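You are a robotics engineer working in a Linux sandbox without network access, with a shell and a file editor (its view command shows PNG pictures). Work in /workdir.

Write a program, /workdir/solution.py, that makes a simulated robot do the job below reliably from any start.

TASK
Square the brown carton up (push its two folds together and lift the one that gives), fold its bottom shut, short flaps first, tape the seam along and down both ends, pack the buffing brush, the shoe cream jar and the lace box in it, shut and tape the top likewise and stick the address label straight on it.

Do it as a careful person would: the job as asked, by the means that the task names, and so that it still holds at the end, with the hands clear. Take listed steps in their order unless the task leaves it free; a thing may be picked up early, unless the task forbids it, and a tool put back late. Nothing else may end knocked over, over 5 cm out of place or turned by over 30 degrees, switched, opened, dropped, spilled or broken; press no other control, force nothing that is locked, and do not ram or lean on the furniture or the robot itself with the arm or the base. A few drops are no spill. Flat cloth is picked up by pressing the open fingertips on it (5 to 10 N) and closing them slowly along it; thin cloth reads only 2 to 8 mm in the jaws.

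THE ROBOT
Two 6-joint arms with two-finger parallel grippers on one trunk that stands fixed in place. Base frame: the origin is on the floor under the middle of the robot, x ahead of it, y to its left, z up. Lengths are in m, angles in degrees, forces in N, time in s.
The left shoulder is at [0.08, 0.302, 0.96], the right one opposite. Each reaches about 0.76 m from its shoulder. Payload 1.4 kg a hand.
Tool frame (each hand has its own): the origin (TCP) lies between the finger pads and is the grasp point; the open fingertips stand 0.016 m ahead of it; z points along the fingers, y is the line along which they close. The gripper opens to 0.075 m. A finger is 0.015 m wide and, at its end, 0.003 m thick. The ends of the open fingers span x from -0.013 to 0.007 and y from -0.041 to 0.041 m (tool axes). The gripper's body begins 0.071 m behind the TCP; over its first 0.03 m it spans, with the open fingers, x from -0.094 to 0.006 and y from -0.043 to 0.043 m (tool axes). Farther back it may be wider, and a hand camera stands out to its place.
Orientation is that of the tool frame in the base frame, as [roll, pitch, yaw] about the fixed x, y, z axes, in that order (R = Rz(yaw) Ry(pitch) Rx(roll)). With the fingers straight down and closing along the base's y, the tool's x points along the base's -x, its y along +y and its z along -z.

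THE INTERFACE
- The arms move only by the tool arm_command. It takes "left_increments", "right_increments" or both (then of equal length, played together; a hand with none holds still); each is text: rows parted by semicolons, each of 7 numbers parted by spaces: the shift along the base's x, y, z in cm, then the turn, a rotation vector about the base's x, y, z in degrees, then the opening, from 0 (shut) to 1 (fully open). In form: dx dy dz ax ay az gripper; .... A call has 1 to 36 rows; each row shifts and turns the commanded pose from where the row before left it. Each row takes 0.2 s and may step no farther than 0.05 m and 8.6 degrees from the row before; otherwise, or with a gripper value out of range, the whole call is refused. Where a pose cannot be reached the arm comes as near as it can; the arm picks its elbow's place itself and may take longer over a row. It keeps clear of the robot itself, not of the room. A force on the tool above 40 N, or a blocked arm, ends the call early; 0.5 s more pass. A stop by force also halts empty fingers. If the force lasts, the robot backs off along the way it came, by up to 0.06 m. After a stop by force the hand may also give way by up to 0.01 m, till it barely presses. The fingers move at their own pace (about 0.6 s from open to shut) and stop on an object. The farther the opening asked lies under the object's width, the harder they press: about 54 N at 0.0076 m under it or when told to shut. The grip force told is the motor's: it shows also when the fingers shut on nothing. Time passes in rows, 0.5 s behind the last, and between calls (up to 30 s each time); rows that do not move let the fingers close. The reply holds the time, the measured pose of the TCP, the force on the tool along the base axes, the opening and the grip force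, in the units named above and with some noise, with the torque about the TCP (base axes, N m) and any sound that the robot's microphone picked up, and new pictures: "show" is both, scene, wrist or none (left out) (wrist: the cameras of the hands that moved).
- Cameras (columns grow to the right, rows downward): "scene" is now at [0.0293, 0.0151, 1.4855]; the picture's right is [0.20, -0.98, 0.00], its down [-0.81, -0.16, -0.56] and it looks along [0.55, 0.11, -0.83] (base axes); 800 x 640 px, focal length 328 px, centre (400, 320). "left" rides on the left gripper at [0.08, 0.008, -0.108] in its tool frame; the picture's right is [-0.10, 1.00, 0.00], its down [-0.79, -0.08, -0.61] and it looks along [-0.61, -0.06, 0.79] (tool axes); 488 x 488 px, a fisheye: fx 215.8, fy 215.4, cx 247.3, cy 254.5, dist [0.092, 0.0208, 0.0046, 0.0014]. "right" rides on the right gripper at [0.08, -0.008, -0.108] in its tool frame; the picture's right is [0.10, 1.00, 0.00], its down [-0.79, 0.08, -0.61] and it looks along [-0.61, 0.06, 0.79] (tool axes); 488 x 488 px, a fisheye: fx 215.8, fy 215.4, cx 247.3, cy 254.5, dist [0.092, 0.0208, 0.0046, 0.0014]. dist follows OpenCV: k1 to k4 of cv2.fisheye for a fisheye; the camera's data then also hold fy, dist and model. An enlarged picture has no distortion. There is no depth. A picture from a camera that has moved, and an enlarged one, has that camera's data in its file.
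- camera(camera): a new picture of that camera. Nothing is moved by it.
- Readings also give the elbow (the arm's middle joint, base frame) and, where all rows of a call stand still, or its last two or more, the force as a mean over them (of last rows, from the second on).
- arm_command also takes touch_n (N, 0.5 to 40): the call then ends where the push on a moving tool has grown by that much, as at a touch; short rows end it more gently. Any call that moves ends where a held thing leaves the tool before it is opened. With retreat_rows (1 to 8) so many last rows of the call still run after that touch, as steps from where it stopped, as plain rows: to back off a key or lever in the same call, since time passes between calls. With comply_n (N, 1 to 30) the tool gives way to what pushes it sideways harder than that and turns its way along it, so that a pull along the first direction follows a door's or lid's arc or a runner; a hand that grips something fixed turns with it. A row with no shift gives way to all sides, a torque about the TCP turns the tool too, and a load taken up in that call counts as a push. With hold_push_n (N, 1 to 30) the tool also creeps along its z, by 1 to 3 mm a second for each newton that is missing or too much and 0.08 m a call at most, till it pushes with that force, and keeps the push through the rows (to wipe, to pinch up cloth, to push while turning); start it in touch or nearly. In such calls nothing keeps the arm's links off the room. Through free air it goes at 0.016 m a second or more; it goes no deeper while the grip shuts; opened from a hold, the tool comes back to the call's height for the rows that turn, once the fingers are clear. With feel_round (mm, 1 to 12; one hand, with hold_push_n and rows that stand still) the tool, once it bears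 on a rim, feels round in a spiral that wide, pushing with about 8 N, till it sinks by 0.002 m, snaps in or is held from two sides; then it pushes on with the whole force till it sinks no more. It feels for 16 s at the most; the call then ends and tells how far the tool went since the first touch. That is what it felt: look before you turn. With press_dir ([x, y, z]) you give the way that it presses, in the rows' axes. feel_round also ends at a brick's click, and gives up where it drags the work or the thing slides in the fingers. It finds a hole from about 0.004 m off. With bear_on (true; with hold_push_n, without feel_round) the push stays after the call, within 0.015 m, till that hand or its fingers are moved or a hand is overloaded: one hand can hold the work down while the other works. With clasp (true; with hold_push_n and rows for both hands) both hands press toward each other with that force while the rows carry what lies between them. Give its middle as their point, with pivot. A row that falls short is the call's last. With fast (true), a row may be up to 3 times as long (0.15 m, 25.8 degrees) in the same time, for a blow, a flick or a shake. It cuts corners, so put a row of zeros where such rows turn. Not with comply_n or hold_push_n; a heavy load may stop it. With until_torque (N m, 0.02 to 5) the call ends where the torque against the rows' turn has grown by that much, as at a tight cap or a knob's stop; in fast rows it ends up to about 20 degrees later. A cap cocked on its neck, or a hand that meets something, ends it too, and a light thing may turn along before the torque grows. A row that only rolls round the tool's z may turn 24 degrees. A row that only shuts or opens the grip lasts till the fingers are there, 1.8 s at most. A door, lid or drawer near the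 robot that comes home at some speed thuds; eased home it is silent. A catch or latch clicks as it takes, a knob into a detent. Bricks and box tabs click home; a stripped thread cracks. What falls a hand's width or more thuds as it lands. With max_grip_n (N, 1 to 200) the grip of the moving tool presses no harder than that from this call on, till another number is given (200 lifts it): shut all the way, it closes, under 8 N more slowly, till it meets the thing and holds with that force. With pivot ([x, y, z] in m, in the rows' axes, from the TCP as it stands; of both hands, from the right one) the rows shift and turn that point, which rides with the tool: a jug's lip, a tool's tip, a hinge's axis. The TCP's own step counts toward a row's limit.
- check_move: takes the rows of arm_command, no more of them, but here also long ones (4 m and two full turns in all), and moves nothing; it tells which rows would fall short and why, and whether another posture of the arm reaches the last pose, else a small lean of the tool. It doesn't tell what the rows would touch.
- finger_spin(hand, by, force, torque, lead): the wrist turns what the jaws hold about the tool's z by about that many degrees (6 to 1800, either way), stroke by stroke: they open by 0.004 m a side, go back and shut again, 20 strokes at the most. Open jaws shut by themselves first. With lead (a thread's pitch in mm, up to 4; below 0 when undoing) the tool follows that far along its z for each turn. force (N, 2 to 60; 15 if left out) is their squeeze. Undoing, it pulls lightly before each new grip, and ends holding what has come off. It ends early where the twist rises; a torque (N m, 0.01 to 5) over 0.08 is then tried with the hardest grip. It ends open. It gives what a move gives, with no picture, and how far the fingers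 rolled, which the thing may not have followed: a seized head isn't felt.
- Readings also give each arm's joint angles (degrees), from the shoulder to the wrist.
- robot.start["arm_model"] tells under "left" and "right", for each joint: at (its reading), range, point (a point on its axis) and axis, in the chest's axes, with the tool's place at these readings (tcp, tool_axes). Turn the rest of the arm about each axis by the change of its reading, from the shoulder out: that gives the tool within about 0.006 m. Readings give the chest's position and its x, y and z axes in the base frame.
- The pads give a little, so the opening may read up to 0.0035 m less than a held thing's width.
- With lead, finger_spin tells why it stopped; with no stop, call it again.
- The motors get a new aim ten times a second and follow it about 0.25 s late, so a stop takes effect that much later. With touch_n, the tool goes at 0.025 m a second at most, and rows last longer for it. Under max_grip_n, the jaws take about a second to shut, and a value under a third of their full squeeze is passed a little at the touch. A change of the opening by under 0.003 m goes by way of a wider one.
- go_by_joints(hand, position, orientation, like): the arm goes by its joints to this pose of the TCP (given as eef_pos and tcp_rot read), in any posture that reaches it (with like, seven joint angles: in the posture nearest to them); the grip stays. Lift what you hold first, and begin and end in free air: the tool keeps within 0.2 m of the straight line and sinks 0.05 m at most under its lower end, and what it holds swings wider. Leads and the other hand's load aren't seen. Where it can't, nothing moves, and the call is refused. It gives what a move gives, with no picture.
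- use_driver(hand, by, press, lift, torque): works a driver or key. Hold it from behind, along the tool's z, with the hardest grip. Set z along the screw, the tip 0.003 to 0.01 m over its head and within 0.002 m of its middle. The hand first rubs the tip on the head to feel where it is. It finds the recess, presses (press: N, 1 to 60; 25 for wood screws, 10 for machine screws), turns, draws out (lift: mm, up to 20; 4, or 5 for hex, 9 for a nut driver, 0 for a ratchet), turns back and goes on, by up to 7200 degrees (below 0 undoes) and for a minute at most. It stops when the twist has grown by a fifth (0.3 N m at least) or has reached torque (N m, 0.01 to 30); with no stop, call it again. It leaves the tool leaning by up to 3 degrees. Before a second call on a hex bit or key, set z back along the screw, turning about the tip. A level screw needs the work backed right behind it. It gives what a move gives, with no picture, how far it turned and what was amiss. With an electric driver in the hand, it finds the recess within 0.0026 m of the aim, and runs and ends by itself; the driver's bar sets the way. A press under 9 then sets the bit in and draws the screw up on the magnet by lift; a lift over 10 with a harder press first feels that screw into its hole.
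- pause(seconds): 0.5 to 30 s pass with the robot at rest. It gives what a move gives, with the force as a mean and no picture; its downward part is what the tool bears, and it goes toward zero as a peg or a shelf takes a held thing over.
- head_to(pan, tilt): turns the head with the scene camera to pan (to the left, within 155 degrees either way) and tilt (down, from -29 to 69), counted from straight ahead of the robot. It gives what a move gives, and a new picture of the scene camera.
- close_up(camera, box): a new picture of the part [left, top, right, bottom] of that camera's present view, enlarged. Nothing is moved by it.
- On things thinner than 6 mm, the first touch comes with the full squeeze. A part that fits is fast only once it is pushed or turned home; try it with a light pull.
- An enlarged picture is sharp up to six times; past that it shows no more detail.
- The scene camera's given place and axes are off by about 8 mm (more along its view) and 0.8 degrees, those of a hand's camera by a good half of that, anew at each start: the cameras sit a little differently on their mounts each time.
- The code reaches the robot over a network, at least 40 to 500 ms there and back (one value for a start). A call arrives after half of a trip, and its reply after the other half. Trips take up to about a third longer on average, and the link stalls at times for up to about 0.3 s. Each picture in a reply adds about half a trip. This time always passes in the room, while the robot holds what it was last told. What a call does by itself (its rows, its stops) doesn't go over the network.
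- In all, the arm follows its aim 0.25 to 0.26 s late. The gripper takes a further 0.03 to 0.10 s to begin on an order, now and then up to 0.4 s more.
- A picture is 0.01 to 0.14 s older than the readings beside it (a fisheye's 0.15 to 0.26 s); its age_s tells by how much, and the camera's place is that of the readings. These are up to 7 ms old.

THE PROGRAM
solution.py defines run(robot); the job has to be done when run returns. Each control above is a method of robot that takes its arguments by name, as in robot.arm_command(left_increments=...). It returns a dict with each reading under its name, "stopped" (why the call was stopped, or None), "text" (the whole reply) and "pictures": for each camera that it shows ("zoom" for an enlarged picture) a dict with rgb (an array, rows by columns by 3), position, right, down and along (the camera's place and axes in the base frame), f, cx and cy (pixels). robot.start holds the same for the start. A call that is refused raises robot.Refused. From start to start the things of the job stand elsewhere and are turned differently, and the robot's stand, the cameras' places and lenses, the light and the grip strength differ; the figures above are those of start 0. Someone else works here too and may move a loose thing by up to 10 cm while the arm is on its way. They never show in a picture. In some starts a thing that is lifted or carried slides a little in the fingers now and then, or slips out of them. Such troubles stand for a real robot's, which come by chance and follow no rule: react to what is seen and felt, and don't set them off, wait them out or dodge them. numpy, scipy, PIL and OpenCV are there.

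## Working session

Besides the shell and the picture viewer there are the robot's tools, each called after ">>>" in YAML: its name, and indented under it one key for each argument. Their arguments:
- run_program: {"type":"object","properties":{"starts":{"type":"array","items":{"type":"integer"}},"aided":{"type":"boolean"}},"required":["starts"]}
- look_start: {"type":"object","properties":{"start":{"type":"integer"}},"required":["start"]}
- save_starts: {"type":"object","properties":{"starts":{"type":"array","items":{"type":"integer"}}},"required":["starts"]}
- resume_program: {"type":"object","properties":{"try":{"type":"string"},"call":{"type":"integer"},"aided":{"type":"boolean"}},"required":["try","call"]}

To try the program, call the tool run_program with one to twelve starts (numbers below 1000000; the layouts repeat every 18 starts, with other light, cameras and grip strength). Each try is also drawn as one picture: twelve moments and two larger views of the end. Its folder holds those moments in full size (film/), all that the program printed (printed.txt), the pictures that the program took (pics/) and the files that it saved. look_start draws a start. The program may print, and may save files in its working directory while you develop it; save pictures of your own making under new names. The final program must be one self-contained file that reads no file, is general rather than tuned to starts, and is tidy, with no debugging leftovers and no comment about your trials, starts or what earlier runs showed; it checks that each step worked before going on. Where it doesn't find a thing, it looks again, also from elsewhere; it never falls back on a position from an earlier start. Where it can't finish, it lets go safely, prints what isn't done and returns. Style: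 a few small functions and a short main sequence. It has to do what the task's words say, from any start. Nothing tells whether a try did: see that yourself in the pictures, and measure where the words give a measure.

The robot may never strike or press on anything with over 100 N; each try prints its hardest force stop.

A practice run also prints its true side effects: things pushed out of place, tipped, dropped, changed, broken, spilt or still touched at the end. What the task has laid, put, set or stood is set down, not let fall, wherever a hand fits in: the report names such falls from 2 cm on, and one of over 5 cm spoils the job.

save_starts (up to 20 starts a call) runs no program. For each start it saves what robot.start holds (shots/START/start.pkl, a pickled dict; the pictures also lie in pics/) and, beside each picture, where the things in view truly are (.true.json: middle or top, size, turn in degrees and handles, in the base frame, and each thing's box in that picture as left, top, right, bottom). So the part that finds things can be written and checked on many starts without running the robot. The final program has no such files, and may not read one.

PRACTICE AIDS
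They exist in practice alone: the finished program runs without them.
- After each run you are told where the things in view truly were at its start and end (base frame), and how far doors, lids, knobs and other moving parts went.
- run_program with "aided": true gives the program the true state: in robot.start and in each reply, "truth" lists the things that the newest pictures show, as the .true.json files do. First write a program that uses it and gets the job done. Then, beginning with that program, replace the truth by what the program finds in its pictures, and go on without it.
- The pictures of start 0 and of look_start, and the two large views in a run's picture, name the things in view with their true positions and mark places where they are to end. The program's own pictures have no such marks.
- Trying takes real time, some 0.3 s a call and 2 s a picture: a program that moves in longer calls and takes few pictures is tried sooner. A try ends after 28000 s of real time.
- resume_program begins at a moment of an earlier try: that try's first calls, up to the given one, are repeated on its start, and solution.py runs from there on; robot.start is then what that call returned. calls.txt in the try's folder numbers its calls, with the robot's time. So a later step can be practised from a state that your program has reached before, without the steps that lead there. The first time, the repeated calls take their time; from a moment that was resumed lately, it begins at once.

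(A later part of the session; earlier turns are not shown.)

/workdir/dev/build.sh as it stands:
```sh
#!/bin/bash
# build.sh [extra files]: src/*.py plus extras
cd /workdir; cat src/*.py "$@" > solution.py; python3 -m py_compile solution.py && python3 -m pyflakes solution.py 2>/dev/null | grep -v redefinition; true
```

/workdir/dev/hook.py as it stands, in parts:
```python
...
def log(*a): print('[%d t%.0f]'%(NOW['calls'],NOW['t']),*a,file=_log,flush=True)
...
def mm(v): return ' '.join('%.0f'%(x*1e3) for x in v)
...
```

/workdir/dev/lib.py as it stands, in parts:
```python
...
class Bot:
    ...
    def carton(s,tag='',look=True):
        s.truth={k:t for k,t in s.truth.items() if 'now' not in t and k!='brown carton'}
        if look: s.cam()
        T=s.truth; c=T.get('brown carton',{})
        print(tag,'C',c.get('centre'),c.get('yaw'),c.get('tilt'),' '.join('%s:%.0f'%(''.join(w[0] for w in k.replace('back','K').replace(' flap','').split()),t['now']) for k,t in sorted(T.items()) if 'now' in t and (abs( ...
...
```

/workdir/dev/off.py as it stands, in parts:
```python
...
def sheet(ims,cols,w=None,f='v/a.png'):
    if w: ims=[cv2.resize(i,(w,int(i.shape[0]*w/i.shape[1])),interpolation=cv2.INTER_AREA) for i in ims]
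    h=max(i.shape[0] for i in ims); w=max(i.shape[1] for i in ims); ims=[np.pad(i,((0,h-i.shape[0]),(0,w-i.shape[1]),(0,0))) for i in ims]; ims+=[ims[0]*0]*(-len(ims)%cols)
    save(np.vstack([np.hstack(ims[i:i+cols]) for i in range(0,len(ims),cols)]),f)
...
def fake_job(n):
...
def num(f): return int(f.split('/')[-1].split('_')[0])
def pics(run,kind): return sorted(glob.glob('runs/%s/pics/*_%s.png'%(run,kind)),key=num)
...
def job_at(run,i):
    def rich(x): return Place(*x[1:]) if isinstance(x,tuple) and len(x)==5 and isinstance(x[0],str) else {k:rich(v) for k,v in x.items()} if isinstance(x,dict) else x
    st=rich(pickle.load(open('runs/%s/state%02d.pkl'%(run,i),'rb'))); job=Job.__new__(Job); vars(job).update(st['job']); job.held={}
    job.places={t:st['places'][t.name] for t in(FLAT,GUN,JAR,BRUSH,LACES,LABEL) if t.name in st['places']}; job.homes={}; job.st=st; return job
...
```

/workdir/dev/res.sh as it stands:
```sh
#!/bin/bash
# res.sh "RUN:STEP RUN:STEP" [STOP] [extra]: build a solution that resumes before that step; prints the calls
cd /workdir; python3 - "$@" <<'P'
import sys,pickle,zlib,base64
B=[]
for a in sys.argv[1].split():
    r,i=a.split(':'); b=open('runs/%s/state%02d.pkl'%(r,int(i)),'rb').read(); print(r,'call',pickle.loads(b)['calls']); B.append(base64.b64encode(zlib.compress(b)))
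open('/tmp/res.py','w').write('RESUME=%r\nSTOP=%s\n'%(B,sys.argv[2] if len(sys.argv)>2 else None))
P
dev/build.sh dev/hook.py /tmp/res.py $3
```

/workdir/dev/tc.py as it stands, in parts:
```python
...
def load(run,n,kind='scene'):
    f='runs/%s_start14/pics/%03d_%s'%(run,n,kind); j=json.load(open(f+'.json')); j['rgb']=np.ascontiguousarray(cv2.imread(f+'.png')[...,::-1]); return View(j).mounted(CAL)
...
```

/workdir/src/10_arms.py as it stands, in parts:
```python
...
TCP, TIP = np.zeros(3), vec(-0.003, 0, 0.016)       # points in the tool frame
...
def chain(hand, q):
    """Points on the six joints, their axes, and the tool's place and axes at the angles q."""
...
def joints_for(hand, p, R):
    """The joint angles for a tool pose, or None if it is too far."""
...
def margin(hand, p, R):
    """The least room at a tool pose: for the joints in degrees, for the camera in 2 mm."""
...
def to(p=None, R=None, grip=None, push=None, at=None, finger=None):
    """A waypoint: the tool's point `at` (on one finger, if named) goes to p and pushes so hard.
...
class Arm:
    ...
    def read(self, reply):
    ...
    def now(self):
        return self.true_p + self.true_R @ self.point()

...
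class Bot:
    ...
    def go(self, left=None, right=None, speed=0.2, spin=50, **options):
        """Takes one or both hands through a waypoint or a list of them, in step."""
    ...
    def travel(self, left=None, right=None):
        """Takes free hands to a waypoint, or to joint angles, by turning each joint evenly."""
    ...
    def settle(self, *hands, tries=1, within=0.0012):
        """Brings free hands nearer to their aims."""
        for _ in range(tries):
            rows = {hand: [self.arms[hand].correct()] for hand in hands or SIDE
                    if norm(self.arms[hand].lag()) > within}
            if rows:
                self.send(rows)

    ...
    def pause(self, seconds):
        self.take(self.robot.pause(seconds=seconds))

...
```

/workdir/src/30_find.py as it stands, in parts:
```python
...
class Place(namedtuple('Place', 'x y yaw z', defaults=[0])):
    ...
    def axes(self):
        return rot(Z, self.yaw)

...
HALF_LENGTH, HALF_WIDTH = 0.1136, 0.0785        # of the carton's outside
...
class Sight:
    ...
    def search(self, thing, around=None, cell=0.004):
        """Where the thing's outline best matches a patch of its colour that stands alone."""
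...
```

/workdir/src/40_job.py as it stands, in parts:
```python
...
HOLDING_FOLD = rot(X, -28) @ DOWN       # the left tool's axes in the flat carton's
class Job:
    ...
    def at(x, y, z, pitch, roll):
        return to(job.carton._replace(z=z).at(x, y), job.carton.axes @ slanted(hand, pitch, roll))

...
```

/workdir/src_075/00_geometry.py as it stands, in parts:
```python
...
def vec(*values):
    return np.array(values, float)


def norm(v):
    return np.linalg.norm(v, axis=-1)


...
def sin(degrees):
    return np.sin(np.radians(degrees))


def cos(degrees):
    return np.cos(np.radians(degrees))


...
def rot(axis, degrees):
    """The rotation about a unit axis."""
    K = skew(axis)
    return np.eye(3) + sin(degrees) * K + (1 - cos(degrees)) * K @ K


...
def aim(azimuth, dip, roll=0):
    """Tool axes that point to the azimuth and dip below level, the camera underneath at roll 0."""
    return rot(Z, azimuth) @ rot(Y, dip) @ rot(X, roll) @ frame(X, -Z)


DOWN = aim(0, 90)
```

View /workdir/v/a.png

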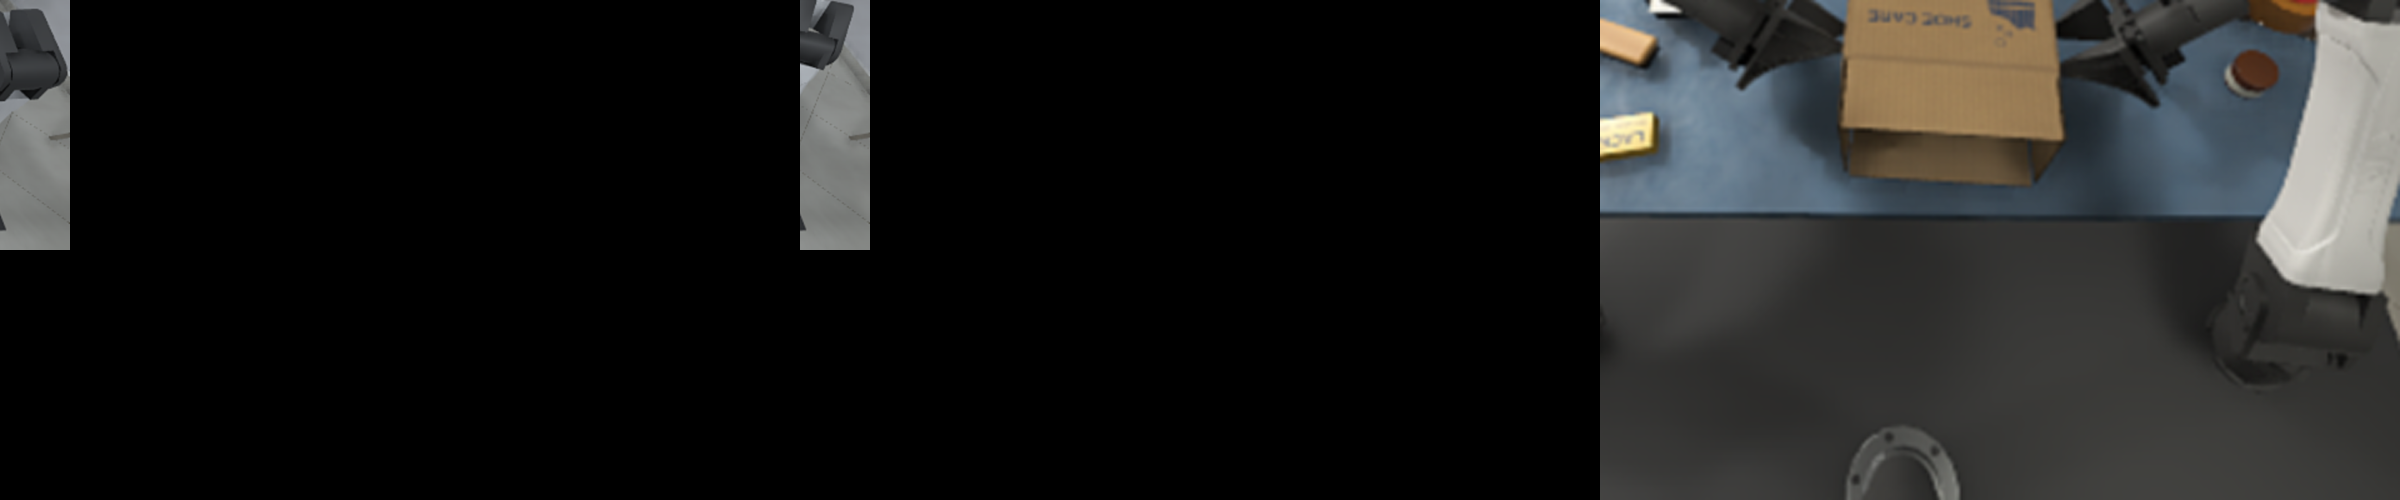

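```bash
cd /workdir; python3 - <<'P'
exec(open('dev/off.py').read())
def up(f,b,s=3): a=cv2.imread(f)[...,::-1]; return cv2.resize(a[b[1]:b[3],b[0]:b[2]],None,fx=s,fy=s,interpolation=cv2.INTER_CUBIC)
ims=[up('runs/076_start7/film/08_246s.png',(340,110,570,300)),up('runs/076_start7/film/09_299s.png',(340,110,570,300)),up('runs/076_start12/film/09_741s.png',(120,110,350,300))]
z=[f for f in pics('076_start7','zoom')]; print([num(f) for f in z])
ims.append(cv2.resize(cv2.imread(z[-6])[...,::-1],(690,570)))
sheet(ims,2)
P
```

```text
[7, 8, 9, 124, 126, 127, 128, 129, 130, 131, 132, 141, 179, 183]
```

View /workdir/v/a.png

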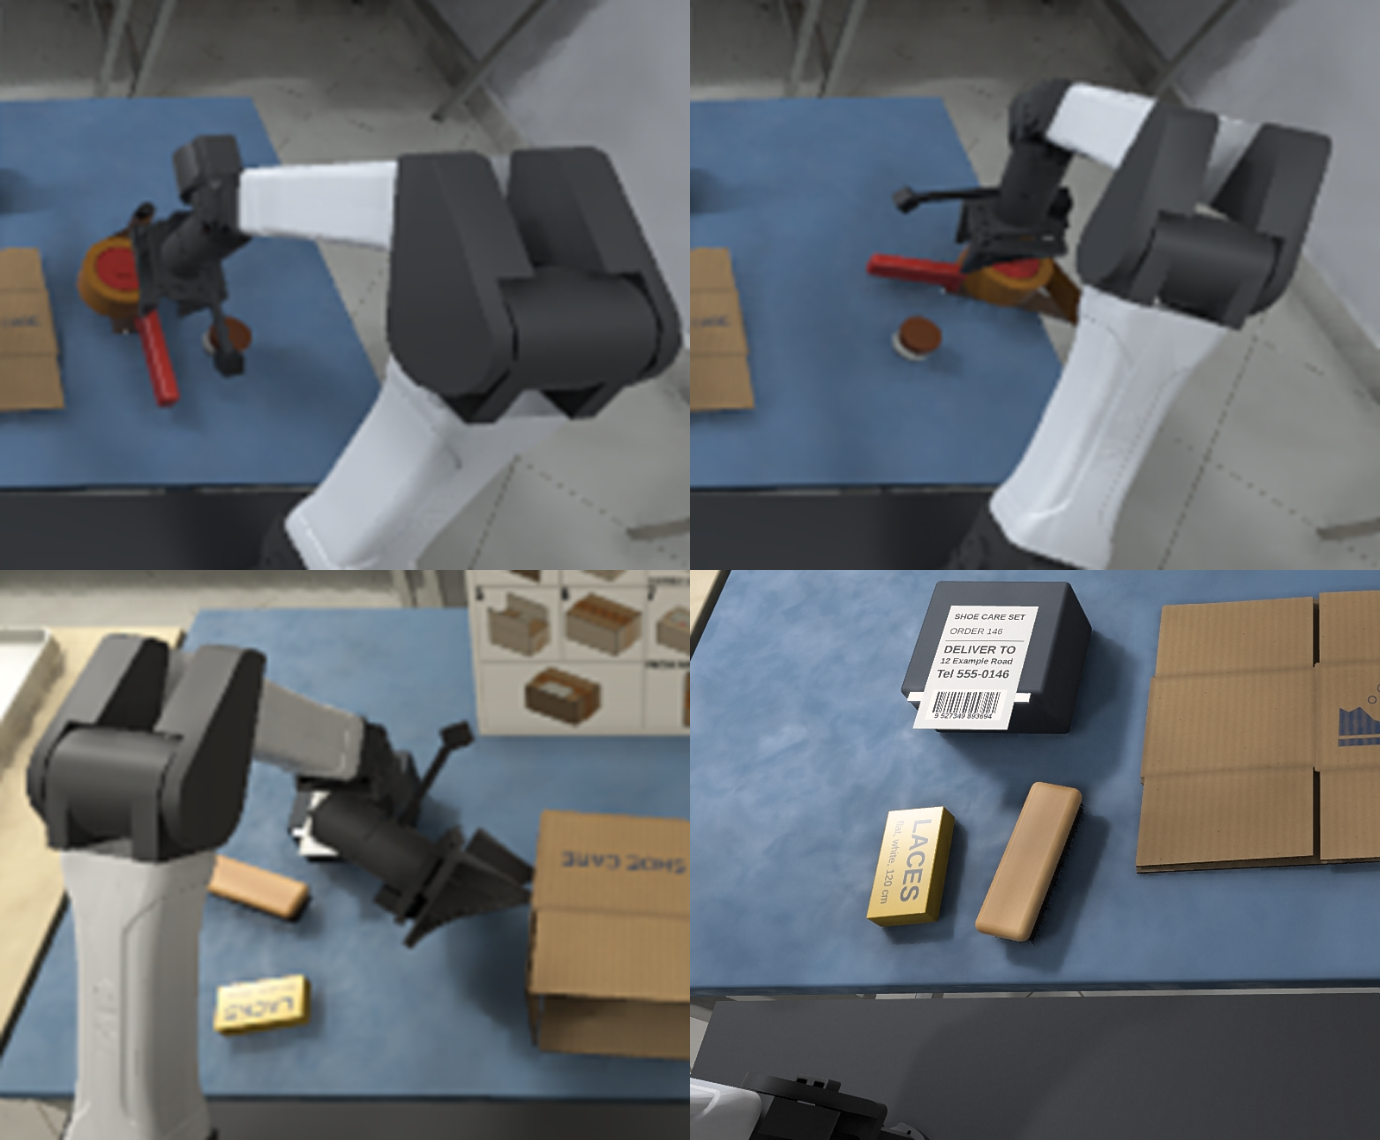

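```bash
cd /workdir; for d in runs/07[456]_*; do echo -n "$d: "; grep -B1 -A1 'picked tape gun' $d/log.txt | grep -v picked | head -2 | sed 's/.*:[0-9]* r//' | tr '\n' '|'; echo; done; python3 - <<'P'
import pickle,glob
for d in sorted(glob.glob('/workdir/runs/076_*')):
    try:
        st=pickle.load(open(d+'/state02.pkl','rb')); print(d,st['reply']['right_grip_force'])
    except Exception as e: pass
P
grep -h 'crack\|take_folds' runs/075_start{7,10,13}/log.txt runs/076_start{10,13,12}/log.txt | cut -c1-170 | head -70
```

```text
runs/074_start10:  349 -376 858 lag 5 -2 4 g22| 487 -427 784 lag 3 -3 3 g22|
runs/074_start13:  387 -395 858 lag 5 -1 4 g22| 492 -442 803 lag -2 12 -16 g22|
runs/074_start14:  503 -401 852 lag 7 -2 10 g22| 483 -424 783 lag 7 -6 4 g22|
runs/074_start3:  484 -248 848 lag 7 0 14 g22| 486 -428 781 lag 4 -2 6 g22|
runs/074_start6:  493 -411 852 lag 4 -1 10 g22| 488 -429 780 lag 2 -1 7 g22|
runs/074_start7:  392 -287 856 lag 3 1 6 g22| 486 -430 782 lag 4 0 5 g22|
runs/075_start0: 
runs/075_start1: 
runs/075_start10:  349 -378 858 lag 4 -1 4 g22| 489 -427 785 lag 0 -3 2 g22|
runs/075_start13:  388 -395 859 lag 5 -1 3 g22| 488 -430 786 lag 2 0 1 g22|
runs/075_start14:  506 -399 851 lag 3 -2 11 g22| 486 -427 782 lag 3 -2 5 g22|
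runs/075_start3:  485 -247 848 lag 7 -1 14 g22| 484 -428 780 lag 5 -2 7 g22|
runs/075_start6:  493 -412 850 lag 4 -0 12 g22| 489 -429 782 lag 1 -1 5 g22|
runs/075_start7:  391 -288 855 lag 3 2 7 g22| 487 -430 782 lag 3 -0 5 g22|
runs/076_start0: 
runs/076_start1: 
runs/076_start10:  348 -377 857 lag 5 -2 5 g22| 487 -427 783 lag 2 -3 4 g22|
runs/076_start12:  364 -326 857 lag 1 -0 5 g22| 490 -431 787 lag 0 1 0 g22|
runs/076_start13:  388 -397 859 lag 4 -0 3 g22| 488 -428 785 lag 2 -2 2 g22|
runs/076_start14:  506 -399 852 lag 4 -1 10 g22| 486 -426 779 lag 4 -4 8 g22|
runs/076_start5:  549 -314 848 lag 6 -0 14 g22| 484 -427 783 lag 6 -3 4 g22|
runs/076_start7:  400 -283 865 lag -7 -1 -3 g22| 495 -453 809 lag -5 23 -22 g22|
/workdir/runs/076_start0 0.0
/workdir/runs/076_start10 0.1
/workdir/runs/076_start12 0.1
/workdir/runs/076_start13 0.0
/workdir/runs/076_start14 0.1
/workdir/runs/076_start5 0.2
/workdir/runs/076_start7 0.0
[197 t364]       . take_folds:1188 l 352 156 837 lag 0 -2 3 g0 | r 352 -241 809 lag 1 1 1 g75
[198 t366]       . take_folds:1190 l 351 155 764 lag 2 -2 1 g0 | r 352 -239 759 lag 1 -1 1 g75
[199 t367]       . take_folds:1191 l 353 153 763 lag -1 0 2 g0 | r 353 -240 759 lag -0 -0 1 g75
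[200 t369]       . take_folds:1192 l 349 153 741 lag 4 1 -6 g0 | r 350 -241 740 lag 3 1 -12 g74
[201 t370]       . take_folds:1194 l 348 152 743 lag 0 1 -1 g0 | r 352 -241 747 lag 0 0 2 g75
[202 t371]       . take_folds:1196 r 353 -240 749 lag -0 -0 1 g75
[203 t374]       . take_folds:1197 r 354 -216 748 lag -1 21 1 g75
[204 t377]       . crack:1204 l 348 158 738 lag 0 -6 4 g0 | r 353 -230 746 lag 1 13 2 g75
[205 t378] FAILED ('stopped in row 1 (right hand): the arm was blocked (hand on something outside); the commanded pose is now the measured one',) [('square_up', 1247), ('
[225 t412]       . take_folds:1188 l 349 137 838 lag 2 2 2 g0 | r 354 -249 804 lag 3 -6 6 g75
[226 t413]       . take_folds:1190 l 346 137 765 lag 4 2 -0 g0 | r 353 -248 757 lag 5 -7 3 g75
[227 t415]       . take_folds:1191 l 348 139 763 lag 3 0 2 g0 | r 358 -254 759 lag -1 -1 1 g75
[228 t416]       . take_folds:1192 l 346 138 741 lag 4 1 -6 g0 | r 356 -254 741 lag 2 -1 -13 g74
[229 t418]       . take_folds:1194 l 346 137 743 lag 0 1 -1 g0 | r 356 -252 747 lag 2 -2 3 g75
[230 t419]       . take_folds:1196 r 359 -254 751 lag -1 -1 -2 g75
[231 t420]       . take_folds:1196 r 359 -255 751 lag -2 0 -1 g75
[232 t421]       . take_folds:1196 r 357 -255 750 lag 1 1 -0 g75
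[233 t424]       . take_folds:1197 r 359 -231 748 lag -3 22 1 g75
[234 t427]       . crack:1204 l 345 142 739 lag 1 -6 4 g0 | r 362 -244 746 lag -3 13 2 g75
[235 t430]       . crack:1206 r 360 -253 789 lag 1 14 3 g75
[235 t430] FAILED ('the carton does not open',) [('<module>', 74), ('run', 1872), ('carry_out', 1763), ('square_up', 1247), ('crack', 1207)]
[161 t277]       . take_folds:1188 l 321 144 836 lag 2 -1 4 g0 | r 386 -246 810 lag 0 -0 -0 g75
[162 t278]       . take_folds:1190 l 322 144 764 lag 0 -1 1 g0 | r 384 -245 760 lag 1 -1 0 g75
[163 t279]       . take_folds:1191 l 320 144 763 lag 3 -1 2 g0 | r 385 -247 758 lag 1 1 2 g75
[164 t281]       . take_folds:1192 l 318 143 740 lag 4 -0 -5 g0 | r 384 -247 739 lag 2 1 -11 g75
[165 t283]       . take_folds:1194 l 318 142 742 lag 0 1 -2 g0 | r 381 -246 743 lag 5 1 5 g75
[166 t284]       . take_folds:1196 r 386 -245 748 lag 0 -1 -0 g75
[167 t286]       . take_folds:1197 r 381 -220 747 lag -3 18 1 g75
[168 t289]       . crack:1204 l 312 150 738 lag 6 -8 4 g0 | r 382 -228 746 lag -0 9 1 g75
[169 t291]       . crack:1206 r 387 -212 808 lag -7 -11 -17 g75
[169 t290]       . take_folds:1188 l 337 141 839 lag 2 -1 1 g0 | r 363 -255 808 lag 1 2 2 g75
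[170 t291]       . take_folds:1190 l 336 139 765 lag 4 2 0 g0 | r 363 -253 759 lag 0 -0 1 g75
[171 t292]       . take_folds:1191 l 337 141 762 lag 3 -0 3 g0
[172 t294]       . take_folds:1192 l 332 140 740 lag 8 0 -5 g0 | r 362 -253 738 lag 2 0 -10 g75
[173 t295]       . take_folds:1194 l 332 139 742 lag -0 1 -1 g0 | r 362 -253 744 lag 2 -0 3 g75
[174 t296]       . take_folds:1196 r 366 -253 747 lag -3 -0 -0 g75
[175 t297]       . take_folds:1196 r 362 -253 747 lag 1 0 -0 g75
[176 t298]       . take_folds:1196 r 363 -253 747 lag 1 -0 -0 g75
[177 t300]       . take_folds:1197 r 361 -229 745 lag -0 21 2 g75
[178 t303]       . crack:1204 l 332 144 738 lag 0 -5 4 g0 | r 362 -240 744 lag -1 11 1 g75
[179 t305]       . crack:1206 r 362 -228 801 lag -0 -6 -12 g75
[157 t276]       . take_folds:1208 l 321 143 839 lag 0 -2 1 g0 | r 389 -247 809 lag -1 0 1 g41
[158 t277]       . take_folds:1210 l 321 141 763 lag 0 1 2 g0 | r 388 -246 759 lag 1 -1 1 g41
[159 t278]       . take_folds:1211 l 321 143 763 lag 1 -1 2 g0
[160 t280]       . take_folds:1212 l 317 142 740 lag 4 -1 -5 g0 | r 389 -246 741 lag -0 -0 -13 g41
[161 t281]       . take_folds:1214 l 317 142 742 lag 0 1 -2 g0 | r 390 -245 747 lag -1 -1 2 g41
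[162 t282]       . take_folds:1216 r 386 -246 748 lag 3 -1 1 g41
[163 t283]       . take_folds:1216 r 388 -246 749 lag 0 -1 -0 g41
[164 t286]       . take_folds:1217 r 387 -220 746 lag -6 18 3 g41
[165 t288]       . crack:1224 l 316 148 737 lag 1 -6 4 g0 | r 393 -225 744 lag -6 5 2 g42 off 92/24
[166 t290]       . crack:1226 r 395 -221 792 lag -3 2 -3 g42 off 88/22
[166 t290] FAILED ('the carton does not open',) [('run', 1922), ('carry_out', 1805), ('square_up', 1267), ('crack', 1227)]
[186 t322]       . take_folds:1208 l 323 141 840 lag -2 -3 -0 g0 | r 378 -253 811 lag 3 1 -1 g41
[187 t323]       . take_folds:1210 l 321 141 765 lag -0 -4 -0 g0 | r 376 -251 759 lag 4 -1 1 g41
[188 t324]       . take_folds:1211 l 320 138 763 lag 1 -1 2 g0 | r 378 -252 759 lag 2 1 1 g41
[189 t326]       . take_folds:1212 l 317 138 740 lag 4 -0 -5 g0 | r 380 -252 741 lag 1 0 -13 g41
[190 t327]       . take_folds:1214 l 316 137 741 lag 0 1 -2 g0 | r 378 -252 748 lag 3 -0 1 g41
[191 t328]       . take_folds:1216 r 383 -252 750 lag -2 1 -1 g41
[192 t329]       . take_folds:1216 r 379 -251 749 lag 2 -1 -0 g41
[193 t330]       . take_folds:1216 r 383 -252 749 lag -2 1 0 g41
[194 t332]       . take_folds:1217 r 379 -225 746 lag -6 17 3 g41
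[195 t335]       . crack:1224 l 316 142 738 lag 1 -5 4 g0 | r 386 -231 746 lag -7 6 -0 g42 off 91/25
[196 t337]       . crack:1226 r 388 -226 799 lag -3 1 -8 g42 off 85/22
[196 t337] FAILED ('the carton does not open',) [('run', 1922), ('carry_out', 1805), ('square_up', 1267), ('crack', 1227)]
[216 t369]       . take_folds:1208 l 322 143 843 lag -1 -4 -3 g0 | r 379 -252 809 lag -1 1 1 g41
[217 t370]       . take_folds:1210 l 322 142 768 lag -1 -3 -3 g0 | r 374 -251 758 lag 3 0 2 g41
[218 t371]       . take_folds:1211 l 320 140 763 lag 2 -1 2 g0 | r 375 -250 759 lag 3 -0 1 g41
[219 t373]       . take_folds:1212 l 318 139 740 lag 3 1 -5 g0 | r 377 -251 741 lag 1 0 -13 g41
[220 t374]       . take_folds:1214 l 318 137 742 lag 0 1 -2 g0 | r 374 -250 745 lag 4 -1 3 g41
[221 t375]       . take_folds:1216 r 378 -251 749 lag -0 1 -0 g41
```

```bash
cd /workdir; cat > dev/x_crack.py <<'P'
LEAN,GRIP,LIFT=20,1,0.03
MOST_GIVE=0.2,0.6
def lifting(carton, angle, p, push=None):
    return to(p, carton.axes @ rot(X, LEAN) @ DOWN, GRIP, push, at=TIP, finger=-1)
def crack(bot, along):
    left, right = bot.left, bot.right
    def wall():
        bot.robot.camera(camera='scene'); t=FRESH['back wall']; return t['now'], FRESH['brown carton']['tilt'], bot.reply['right_ft_force']
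    bot.go(to(left.now(), push=-Z * 6 - along * 9), to(right.now(), push=along * 12))
    log('X start',wall())
    bot.go(right=to(right.now() + Z * LIFT), speed=0.03); log('X lifted',wall())
    for F in (15,18,20,22,24):
        bot.go(to(push=-Z * 6 - along * F*.75), to(vec(right.p[0],right.now()[1],right.p[2]), push=along * F)); log('X',F,wall())
        bot.pause(4); w=wall(); log('X  held',w,mm(right.now()))
        if w[0]<165: break
    raise SystemExit
P
dev/res.sh "076_start10:5" 6 dev/x_crack.py
```

```text
076_start10 call 145
```

>>> resume_program:
  try: "076_start10"
  call: 145
  aided: true

```text
start 10: the program ran to its end; ended at 317 s after 39 calls; force stops 0; side effects: care carton is still touched; care carton right is still touched; picture: runs/077_start10/film.png
truly, at the start (base frame, m): buffing brush middle [0.268, 0.209, 0.757], turned -34.0 degrees; brown carton inside top [0.342, 0.01, 0.818], turned -90.0 degrees; shoe cream jar middle [0.354, -0.534, 0.76], turned 30.0 degrees; lace box middle [0.381, 0.361, 0.752], turned -94.0 degrees; address label middle [0.482, 0.235, 0.815], turned -90.0 degrees; brown carton back bottom flap middle [0.298, -0.14, 0.751], turned to 0.0 degrees (shut 90.0, open 0.0); brown carton back wall middle [0.387, -0.14, 0.751], turned to 178.0 degrees (shut 90.0, open 0.0); brown carton front bottom flap middle [0.298, 0.01, 0.742], turned to 0.0 degrees (shut 90.0, open 0.0); brown carton left bottom flap middle [0.302, 0.045, 0.748], turned to 0.0 degrees (shut 90.0, open 0.0); brown carton back top flap middle [0.476, -0.14, 0.751], turned to 0.0 degrees (shut 90.0, open 0.0); brown carton left wall middle [0.387, 0.045, 0.748], turned to 2.0 degrees (shut 90.0, open 0.0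); label feeder middle [0.508, 0.235, 0.777], turned -90.0 degrees; brown carton front top flap middle [0.476, 0.01, 0.742], turned to 0.0 degrees (shut 90.0, open 0.0); red tape gun middle [0.411, -0.351, 0.769], turned 10.0 degrees; brown carton left top flap middle [0.472, 0.045, 0.748], turned to 0.0 degrees (shut 90.0, open 0.0)
truly, at the end (base frame, m): brown carton middle [0.365, 0.038, 0.742], turned -79.0 degrees; buffing brush middle [0.265, 0.387, 0.757], turned -94.0 degrees; brown carton inside top [0.321, 0.029, 0.819], turned -79.0 degrees; shoe cream jar middle [0.354, -0.534, 0.76], turned 30.0 degrees; lace box middle [0.381, 0.361, 0.752], turned -94.0 degrees; address label middle [0.482, 0.235, 0.815], turned -90.0 degrees; brown carton right wall middle [0.4, -0.141, 0.764], turned to 17.6 degrees (shut 90.0, open 0.0); brown carton left wall middle [0.358, 0.076, 0.769], turned to 17.6 degrees (shut 90.0, open 0.0); brown carton back wall middle [0.392, -0.103, 0.791], turned to 162.4 degrees (shut 90.0, open 0.0); brown carton right bottom flap middle [0.316, -0.157, 0.764], turned to 0.1 degrees (shut 90.0, open 0.0); brown carton left bottom flap middle [0.274, 0.06, 0.769], turned to 0.0 degrees (shut 90.0, open 0.0); brown carton back bottom flap middle [0.305, -0.12, 0.791], turned to 0.0 degrees (shut 90.0, open 0.0); brown carton right top flap middle [0.483, -0.125, 0.764], turned to -0.0 degrees (shut 90.0, open 0.0); brown carton left top flap middle [0.441, 0.092, 0.769], turned to 0.0 degrees (shut 90.0, open 0.0); brown carton back top flap middle [0.479, -0.086, 0.791], turned to 0.0 degrees (shut 90.0, open 0.0); brown carton front bottom flap middle [0.278, 0.021, 0.742], turned to 0.1 degrees (shut 90.0, open 0.0)
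truly, parts that move: brown carton back bottom flap turns from 90 (shut) to 0 (open) degrees: 0 at the start, 0 to 0 on the way, 0 at the end; brown carton back wall turns from 90 (shut) to 0 (open) degrees: 178 at the start, 162.4 to 178 on the way, 162.4 at the end; brown carton front bottom flap turns from 90 (shut) to 0 (open) degrees: 0 at the start, 0 to 0.1 on the way, 0.1 at the end; brown carton left bottom flap turns from 90 (shut) to 0 (open) degrees: 0 at the start, 0 to 0 on the way, 0 at the end; brown carton back top flap turns from 90 (shut) to 0 (open) degrees: 0 at the start, 0 to 0 on the way, 0 at the end; brown carton left wall turns from 90 (shut) to 0 (open) degrees: 2 at the start, 2 to 17.6 on the way, 17.6 at the end; brown carton front top flap turns from 90 (shut) to 0 (open) degrees: 0 at the start, 0 to 0.1 on the way, 0.1 at the end; brown carton left top flap turns from 90 (shut) to 0 (open) degrees: 0 at the start, 0 to 0 on the way, 0 at the end
```

```bash
cd /workdir; grep 'X \|crack\|take_folds\|FAIL' runs/077_start10/log.txt | cut -c1-170 | tail -24
```

```text
[158 t277]       . take_folds:1208 l 321 143 837 lag 2 -2 3 g0 | r 387 -247 809 lag 0 -0 1 g75
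[159 t278]       . take_folds:1210 l 321 141 762 lag 2 1 3 g0 | r 387 -247 759 lag 0 -1 1 g75
[160 t279]       . take_folds:1211 l 321 142 762 lag 1 -1 3 g0 | r 385 -247 759 lag 2 -0 1 g75
[161 t281]       . take_folds:1212 l 318 141 740 lag 5 0 -5 g0 | r 384 -247 740 lag 3 0 -12 g75
[162 t283]       . take_folds:1214 l 317 140 742 lag 0 1 -1 g0 | r 383 -247 744 lag 4 0 4 g75
[163 t284]       . take_folds:1216 r 388 -247 747 lag -0 0 0 g75
[164 t286]       . take_folds:1217 r 383 -221 746 lag -3 19 1 g75
[165 t288]       . crack:1937 l 317 142 740 lag 1 -2 2 g0 | r 387 -227 747 lag -4 6 -0 g75
[166 t288] X start (178.0, 0, [2.1, -10.8, 0.1])
[167 t290]       . crack:1939 r 389 -226 778 lag -2 -1 -1 g75
[168 t290] X lifted (178.0, 5, [1.8, -9.5, -1.6])
[169 t292]       . crack:1941 l 317 143 740 lag 1 -3 2 g0 | r 393 -226 779 lag -5 -0 -2 g75 off 72/17
[170 t292] X 15 (178.0, 5, [1.8, -13.8, -0.5])
[172 t297] X  held (178.0, 5, [2.7, -13.4, 0.3]) 393 -226 779
[173 t298]       . crack:1941 l 317 144 739 lag 1 -4 2 g0 | r 394 -227 779 lag -7 1 -2 g75 off 86/21
[174 t298] X 18 (178.0, 5, [2.1, -16.4, -0.4])
[176 t303] X  held (178.0, 5, [2.2, -16.7, 0.1]) 395 -227 780
[177 t305]       . crack:1941 l 316 144 738 lag 1 -4 3 g0 | r 394 -228 780 lag -7 1 -3 g75 off 92/22
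[178 t305] X 20 (178.0, 5, [3.7, -18.1, -0.5])
[180 t310] X  held (178.0, 5, [4.6, -17.8, -0.8]) 395 -228 780
[181 t311]       . crack:1941 l 316 145 738 lag 1 -5 4 g0 | r 394 -225 782 lag -7 -2 -5 g75 off 97/24
[182 t311] X 22 (162.5, 0, [4.9, -20.3, 0.3])
[184 t316] X  held (162.4, 0, [2.8, -19.8, 2.1]) 395 -225 784
```

```bash
cd /workdir; cat >> dev/x_crack.py <<'P'
H=0.0055; HL=0
def take_folds(bot, carton, angle):
    left, right, along = bot.left, bot.right, carton.axes[:, 1]
    out = 0.122 + 0.075 * cos(angle) + 0.0036 * sin(angle)
    held, lifted = carton.at(-0.01, out), carton.at(-0.01, -out, 0)
    bot.travel(to(held + Z * 0.1, carton.axes @ HOLDING_FOLD, 0, at=TIP), lifting(carton, angle, lifted + Z * 0.07))
    bot.go(to(held + Z * 0.025), to(lifted + Z * 0.02))
    bot.settle()
    bot.go(to(held - Z * 0.005), to(lifted - Z * 0.012), speed=0.04)
    bot.go(to(left.now(), push=-Z * 6), to(vec(*lifted[:2], right.now()[2] + H)), speed=0.05)
    bot.settle('right', tries=3, within=0.0008)
    bot.go(right=to(right.p + along * 0.045), speed=0.03)
P
sed -i 's/for F in (15,18,20,22,24):/for F in (14,16,18,20,22,24,25):/; s/bot.pause(4); w=wall(); log/w=wall(); log/' dev/x_crack.py; dev/res.sh "076_start10:5" 6 dev/x_crack.py
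```

```text
076_start10 call 145
```

>>> resume_program:
  try: "076_start10"
  call: 145
  aided: true

```text
start 10: the program ran to its end; ended at 305 s after 46 calls; force stops 0; side effects: care carton is still touched; care carton right is still touched; picture: runs/078_start10/film.png
truly, at the start (base frame, m): buffing brush middle [0.268, 0.209, 0.757], turned -34.0 degrees; brown carton inside top [0.342, 0.01, 0.818], turned -90.0 degrees; shoe cream jar middle [0.354, -0.534, 0.76], turned 30.0 degrees; lace box middle [0.381, 0.361, 0.752], turned -94.0 degrees; address label middle [0.482, 0.235, 0.815], turned -90.0 degrees; brown carton back bottom flap middle [0.298, -0.14, 0.751], turned to 0.0 degrees (shut 90.0, open 0.0); brown carton back wall middle [0.387, -0.14, 0.751], turned to 178.0 degrees (shut 90.0, open 0.0); brown carton front bottom flap middle [0.298, 0.01, 0.742], turned to 0.0 degrees (shut 90.0, open 0.0); brown carton left bottom flap middle [0.302, 0.045, 0.748], turned to 0.0 degrees (shut 90.0, open 0.0); brown carton back top flap middle [0.476, -0.14, 0.751], turned to 0.0 degrees (shut 90.0, open 0.0); brown carton left wall middle [0.387, 0.045, 0.748], turned to 2.0 degrees (shut 90.0, open 0.0); label feeder middle [0.508, 0.235, 0.777], turned -90.0 degrees; brown carton front top flap middle [0.476, 0.01, 0.742], turned to 0.0 degrees (shut 90.0, open 0.0); red tape gun middle [0.411, -0.351, 0.769], turned 10.0 degrees; brown carton left top flap middle [0.472, 0.045, 0.748], turned to 0.0 degrees (shut 90.0, open 0.0)
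truly, at the end (base frame, m): brown carton middle [0.361, 0.04, 0.754], turned -77.0 degrees; buffing brush middle [0.265, 0.387, 0.757], turned -94.0 degrees; brown carton inside top [0.316, 0.038, 0.831], turned -77.0 degrees; shoe cream jar middle [0.354, -0.534, 0.76], turned 30.0 degrees; lace box middle [0.381, 0.361, 0.752], turned -94.0 degrees; address label middle [0.482, 0.235, 0.815], turned -90.0 degrees; brown carton right wall middle [0.403, -0.139, 0.777], turned to 2.0 degrees (shut 90.0, open 0.0); brown carton left wall middle [0.353, 0.075, 0.757], turned to 2.0 degrees (shut 90.0, open 0.0); brown carton back wall middle [0.395, -0.104, 0.78], turned to 178.0 degrees (shut 90.0, open 0.0); brown carton right bottom flap middle [0.32, -0.158, 0.778], turned to 0.1 degrees (shut 90.0, open 0.0); brown carton left bottom flap middle [0.27, 0.055, 0.757], turned to 0.0 degrees (shut 90.0, open 0.0); brown carton right top flap middle [0.486, -0.12, 0.777], turned to -0.0 degrees (shut 90.0, open 0.0); brown carton back bottom flap middle [0.308, -0.124, 0.781], turned to 0.0 degrees (shut 90.0, open 0.0); brown carton left top flap middle [0.436, 0.094, 0.756], turned to 0.0 degrees (shut 90.0, open 0.0); brown carton back top flap middle [0.481, -0.084, 0.779], turned to 0.0 degrees (shut 90.0, open 0.0); brown carton front bottom flap middle [0.275, 0.02, 0.755], turned to 0.1 degrees (shut 90.0, open 0.0)
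truly, parts that move: brown carton back bottom flap turns from 90 (shut) to 0 (open) degrees: 0 at the start, 0 to 0 on the way, 0 at the end; brown carton back wall turns from 90 (shut) to 0 (open) degrees: 178 at the start, 178 to 178 on the way, 178 at the end; brown carton front bottom flap turns from 90 (shut) to 0 (open) degrees: 0 at the start, 0 to 0.1 on the way, 0.1 at the end; brown carton left bottom flap turns from 90 (shut) to 0 (open) degrees: 0 at the start, 0 to 0 on the way, 0 at the end; brown carton back top flap turns from 90 (shut) to 0 (open) degrees: 0 at the start, 0 to 0 on the way, 0 at the end; brown carton left wall turns from 90 (shut) to 0 (open) degrees: 2 at the start, 2 to 2 on the way, 2 at the end; brown carton front top flap turns from 90 (shut) to 0 (open) degrees: 0 at the start, 0 to 0.2 on the way, 0.2 at the end; brown carton left top flap turns from 90 (shut) to 0 (open) degrees: 0 at the start, 0 to 0 on the way, 0 at the end
```

```bash
cd /workdir; grep 'X  held\|FAIL' runs/078_start10/log.txt | cut -c1-170 | tail -24; sed -i 's/^H=0.0055/H=0.011/' dev/x_crack.py; dev/res.sh "076_start10:5" 6 dev/x_crack.py
```

```text
[173 t293] X  held (178.0, 5, [5.5, -13.4, -0.8]) 396 -225 777
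[176 t295] X  held (178.0, 5, [2.3, -14.6, -0.9]) 397 -225 777
[179 t297] X  held (178.0, 6, [6.4, -15.1, -2.2]) 398 -226 780
[182 t299] X  held (178.0, 6, [3.0, -17.7, 0.4]) 399 -226 781
[185 t301] X  held (178.0, 6, [5.5, -18.0, 0.5]) 400 -225 782
[188 t302] X  held (178.0, 6, [5.1, -21.7, 0.8]) 400 -225 782
[191 t304] X  held (178.0, 6, [5.3, -23.3, 1.6]) 400 -225 782
076_start10 call 145
```

>>> resume_program:
  try: "076_start10"
  call: 145
  aided: true

```text
start 10: the program ran to its end; ended at 294 s after 28 calls; force stops 0; side effects: care carton is still touched; care carton back is still touched; picture: runs/079_start10/film.png
truly, at the start (base frame, m): buffing brush middle [0.268, 0.209, 0.757], turned -34.0 degrees; brown carton inside top [0.342, 0.01, 0.818], turned -90.0 degrees; shoe cream jar middle [0.354, -0.534, 0.76], turned 30.0 degrees; lace box middle [0.381, 0.361, 0.752], turned -94.0 degrees; address label middle [0.482, 0.235, 0.815], turned -90.0 degrees; brown carton back bottom flap middle [0.298, -0.14, 0.751], turned to 0.0 degrees (shut 90.0, open 0.0); brown carton back wall middle [0.387, -0.14, 0.751], turned to 178.0 degrees (shut 90.0, open 0.0); brown carton front bottom flap middle [0.298, 0.01, 0.742], turned to 0.0 degrees (shut 90.0, open 0.0); brown carton left bottom flap middle [0.302, 0.045, 0.748], turned to 0.0 degrees (shut 90.0, open 0.0); brown carton back top flap middle [0.476, -0.14, 0.751], turned to 0.0 degrees (shut 90.0, open 0.0); brown carton left wall middle [0.387, 0.045, 0.748], turned to 2.0 degrees (shut 90.0, open 0.0); label feeder middle [0.508, 0.235, 0.777], turned -90.0 degrees; brown carton front top flap middle [0.476, 0.01, 0.742], turned to 0.0 degrees (shut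 90.0, open 0.0); red tape gun middle [0.411, -0.351, 0.769], turned 10.0 degrees; brown carton left top flap middle [0.472, 0.045, 0.748], turned to 0.0 degrees (shut 90.0, open 0.0)
truly, at the end (base frame, m): brown carton middle [0.365, 0.038, 0.742], turned -78.0 degrees; buffing brush middle [0.265, 0.387, 0.757], turned -94.0 degrees; brown carton inside top [0.322, 0.029, 0.818], turned -78.0 degrees; shoe cream jar middle [0.354, -0.534, 0.76], turned 30.0 degrees; lace box middle [0.381, 0.361, 0.752], turned -94.0 degrees; address label middle [0.482, 0.235, 0.815], turned -90.0 degrees; brown carton right wall middle [0.403, -0.14, 0.765], turned to 17.7 degrees (shut 90.0, open 0.0); brown carton left wall middle [0.357, 0.077, 0.768], turned to 17.7 degrees (shut 90.0, open 0.0); brown carton back wall middle [0.395, -0.101, 0.791], turned to 162.3 degrees (shut 90.0, open 0.0); brown carton right bottom flap middle [0.32, -0.157, 0.765], turned to 0.1 degrees (shut 90.0, open 0.0); brown carton left bottom flap middle [0.274, 0.059, 0.768], turned to 0.0 degrees (shut 90.0, open 0.0); brown carton back bottom flap middle [0.308, -0.12, 0.791], turned to 0.0 degrees (shut 90.0, open 0.0); brown carton right top flap middle [0.486, -0.122, 0.765], turned to -0.0 degrees (shut 90.0, open 0.0); brown carton left top flap middle [0.44, 0.094, 0.768], turned to 0.0 degrees (shut 90.0, open 0.0); brown carton back top flap middle [0.482, -0.083, 0.791], turned to 0.0 degrees (shut 90.0, open 0.0); brown carton front bottom flap middle [0.278, 0.02, 0.742], turned to 0.2 degrees (shut 90.0, open 0.0)
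truly, parts that move: brown carton back bottom flap turns from 90 (shut) to 0 (open) degrees: 0 at the start, 0 to 0 on the way, 0 at the end; brown carton back wall turns from 90 (shut) to 0 (open) degrees: 178 at the start, 162.3 to 178 on the way, 162.3 at the end; brown carton front bottom flap turns from 90 (shut) to 0 (open) degrees: 0 at the start, 0 to 0.2 on the way, 0.2 at the end; brown carton left bottom flap turns from 90 (shut) to 0 (open) degrees: 0 at the start, 0 to 0 on the way, 0 at the end; brown carton back top flap turns from 90 (shut) to 0 (open) degrees: 0 at the start, 0 to 0 on the way, 0 at the end; brown carton left wall turns from 90 (shut) to 0 (open) degrees: 2 at the start, 2 to 17.7 on the way, 17.7 at the end; brown carton front top flap turns from 90 (shut) to 0 (open) degrees: 0 at the start, 0 to 0 on the way, 0 at the end; brown carton left top flap turns from 90 (shut) to 0 (open) degrees: 0 at the start, 0 to 0 on the way, 0 at the end
```

```bash
cd /workdir; grep 'X  held\|FAIL' runs/079_start10/log.txt | cut -c1-170 | tail -24
```

```text
[173 t293] X  held (162.3, 0, [-3.3, -14.1, 4.4]) 399 -218 789
```

```bash
cd /workdir; python3 - <<'P'
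import re,glob,numpy as np
for d in sorted(glob.glob('runs/07[3456]_*/log.txt')):
    last={}; out=[]
    for l in open(d):
        m=re.search(r'locate (\w+ \w+(?: jar)?) .*true \((-?\d+) (-?\d+) (-?\d+)\)',l)
        if 'picked' in l: last.pop(l.split('picked ')[1].split(' gap')[0],None)
        if m:
            p=np.array([int(m[2]),int(m[3]),int(m[4])]); k=m[1]
            if k in last and np.hypot(*(p-last[k])[:2])>12: out.append('%s %s->%s'%(k,last[k],p))
            last[k]=p
    print(d[5:-8],out)
P
python3 - <<'P'
exec(open('/workdir/dev/off.py').read())
for n in range(18):
    j=fake_job(n); print(n,' '.join('%s(%.0f %.0f %.0f)'%(t.name.split()[-1],p.x*1e3,p.y*1e3,p.yaw) for t,p in j.places.items()),'%.2f %.2f %.2f'%(j.front,j.right_edge,j.left_edge))
P
```

```text
073_start7 []
074_start10 []
074_start13 []
074_start14 []
074_start3 []
074_start6 []
074_start7 ['lace box [ 284  387 -175]->[ 271  318 -176]']
075_start0 []
075_start1 []
075_start10 []
075_start13 []
075_start14 []
075_start3 []
075_start6 []
075_start7 []
076_start0 []
076_start1 ['shoe cream jar [ 507 -470   24]->[ 576 -525   23]']
076_start10 []
076_start12 ['buffing brush [393 254 100]->[414 327 101]']
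076_start13 []
076_start14 []
076_start5 []
076_start7 []
0 jar(560 -323 -3) brush(440 364 62) box(391 545 -59) carton(448 22 -20) gun(540 -180 12) label(590 418 14) 0.30 -0.53 0.72
1 jar(507 -470 4) brush(368 178 0) box(339 300 34) carton(432 -70 24) gun(445 -332 -1) label(502 290 15) 0.23 -0.60 0.61
2 jar(339 -413 -1) brush(327 315 27) box(327 425 46) carton(437 35 -0) gun(461 -251 10) label(532 335 0) 0.26 -0.57 0.65
3 jar(548 -392 -4) brush(427 298 -14) box(481 458 -88) carton(449 -11 -19) gun(545 -228 6) label(567 340 -7) 0.31 -0.60 0.68
4 jar(416 -402 3) brush(293 289 3) box(308 471 -55) carton(387 35 -0) gun(411 -251 10) label(482 335 0) 0.21 -0.60 0.65
5 jar(427 -470 3) brush(428 237 24) box(468 376 17) carton(488 -37 -13) gun(609 -294 2) label(630 270 0) 0.33 -0.63 0.60
6 jar(502 -237 -2) brush(428 230 34) box(539 359 -15) carton(518 -3 77) gun(548 -384 12) label(658 223 14) 0.30 -0.70 0.55
7 jar(468 -390 -2) brush(284 287 -11) box(284 387 5) carton(412 30 2) gun(441 -264 1) label(428 342 -1) 0.19 -0.60 0.65
8 jar(493 -442 0) brush(358 298 -74) box(368 456 -25) carton(487 35 -0) gun(511 -251 10) label(582 335 0) 0.29 -0.58 0.55
9 jar(343 -495 2) brush(319 203 -86) box(373 331 -23) carton(437 -65 -0) gun(461 -351 10) label(532 235 0) 0.26 -0.60 0.52
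10 jar(354 -534 0) brush(268 209 -34) box(381 361 86) carton(387 -65 -0) gun(411 -351 10) label(482 235 0) 0.19 -0.61 0.54
11 jar(352 -515 -4) brush(362 168 21) box(290 372 67) carton(387 -65 -0) gun(411 -351 10) label(482 235 0) 0.19 -0.56 0.55
12 jar(425 -432 3) brush(393 254 -80) box(283 348 -80) carton(387 -15 -0) gun(411 -301 10) label(482 285 0) 0.19 -0.60 0.60
13 jar(300 -527 0) brush(346 162 52) box(329 315 -46) carton(390 -101 -3) gun(443 -365 15) label(496 193 -4) 0.20 -0.60 0.55
14 jar(402 -534 4) brush(392 166 -3) box(396 291 -48) carton(424 -93 5) gun(556 -381 8) label(517 237 -8) 0.30 -0.70 0.52
15 jar(499 -302 -2) brush(447 332 1) box(495 421 70) carton(530 38 64) gun(500 -176 4) label(639 336 -22) 0.30 -0.59 0.66
16 jar(326 -480 0) brush(403 205 -44) box(409 343 -25) carton(478 -70 1) gun(439 -327 10) label(574 214 13) 0.23 -0.69 0.55
17 jar(493 -418 1) brush(378 246 -26) box(432 375 83) carton(392 -24 6) gun(428 -276 9) label(540 296 31) 0.24 -0.66 0.57
```

```bash
cd /workdir; cp -r src src_076; cat dev/ed.py; python3 - <<'P'
exec(open('/workdir/dev/off.py').read())
job=job_at('076_start12',13)
R=None
for inw,dip in product((30,40,50,60),repeat=2):
    R=aim(inw,dip); p=vec(0.36-0.05,-0.045-HALF_LENGTH-0.02,0.74+0.1765-0.05)-R[:,2]*0.08
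    if norm(p-vec(.28,-.194,.91))<0.03:
        q=joints_for('right',p-R@TIP,R); pts=chain('right',q)[0]; print(inw,dip,p,q.round(),pts[3],pts[4],margin('right',p-R@TIP,R))
for h,q in (('left',vec(18,34,167,-88,48,104)),('right',vec(-8,31,160,-70,28,86))): print(chain(h,q)[0][3:5])
P
grep -h "robot's body\|meet the" runs/0[67]*/log.txt | cut -c1-200 | head
```

```text
def sub(f,a,b,n=1):
    import glob
    f=glob.glob('/workdir/src/%s*'%f)[0]
    s=open(f).read(); assert s.count(a)>=1,(f,a); assert n==0 or s.count(a)==n,(f,a,s.count(a)); open(f,'w').write(s.replace(a,b))
def between(f,a,b,new):
    import glob
    f=glob.glob('/workdir/src/%s*'%f)[0]
    s=open(f).read(); i=s.index(a); j=s.index(b,i) if b else len(s); open(f,'w').write(s[:i]+new+s[j:])
30 40 [ 0.2569 -0.2092  0.9179] [ 19. -58. 158.  30.  82.  -7.] [ 0.1056 -0.2842  1.1146] [ 0.1588 -0.2659  1.0665] 16.59276614093352
30 50 [ 0.2655 -0.2043  0.9278] [ 22. -42. 147.  36.  85.  -6.] [ 0.1473 -0.2649  1.1507] [ 0.1912 -0.2472  1.0938] 27.86946451907707
30 60 [ 0.2754 -0.1986  0.9358] [ 24. -29. 135.  43.  87.  -5.] [ 0.1935 -0.2413  1.1783] [ 0.2272 -0.2264  1.1142] 39.62179905896488
40 50 [ 0.2706 -0.2117  0.9278] [ 13. -39. 146.  37.  73. -21.] [ 0.1617 -0.2767  1.1531] [ 0.2049 -0.2668  1.0938] 29.34969785909726
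40 60 [ 0.2794 -0.2043  0.9358] [ 19. -27. 134.  44.  80. -19.] [ 0.2035 -0.2513  1.1793] [ 0.2367 -0.2401  1.1142] 40.58153836210559
[[0.1892 0.258  0.9286]
 [0.254  0.237  0.8997]]
[[ 0.2265 -0.3234  0.9343]
 [ 0.2893 -0.3322  0.8962]]
[153 t250]   >> ["left hand out of reach, approached as far as the arm can: row 16 (row 16: the arm would meet the robot's body; short by 0.021 m and 0.0 degrees)"]
[147 t271]   >> ["left hand out of reach, approached as far as the arm can: row 3 (row 3: the arm would meet the robot's body; short by 0.016 m and 0.0 degrees)"]
left hand would fall short: row 12, 13, 14, 15, 16, 17, 18, 19, 20, 21, 22, 23 (row 12: the arm would meet the robot's body; short by 0.013 m and 0.0 degrees; no clear posture reaches the last pose fr
[176 t314]   >> ["left hand out of reach, approached as far as the arm can: row 3 (row 3: the arm would meet the robot's body; short by 0.011 m and 0.0 degrees)"]
[184 t324]   >> ["left hand out of reach, approached as far as the arm can: row 3 (row 3: the arm would meet the robot's body; short by 0.009 m and 0.0 degrees)"]
[192 t333]   >> ["left hand out of reach, approached as far as the arm can: row 3 (row 3: the arm would meet the robot's body; short by 0.01 m and 0.0 degrees)"]
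[200 t343]   >> ["left hand out of reach, approached as far as the arm can: row 3 (row 3: the arm would meet the robot's body; short by 0.013 m and 0.0 degrees)"]
[194 t338]   >> ["right hand out of reach, approached as far as the arm can: row 2 (row 2: the arm would meet the robot's body; short by 0.007 m and 3.0 degrees)"]
[206 t360]   >> ["right hand out of reach, approached as far as the arm can: row 2 (row 2: the arm would meet the robot's body; short by 0.005 m and 0.0 degrees)"]
[218 t383]   >> ["right hand out of reach, approached as far as the arm can: row 2 (row 2: the arm would meet the robot's body; short by 0.006 m and 1.0 degrees)"]
```

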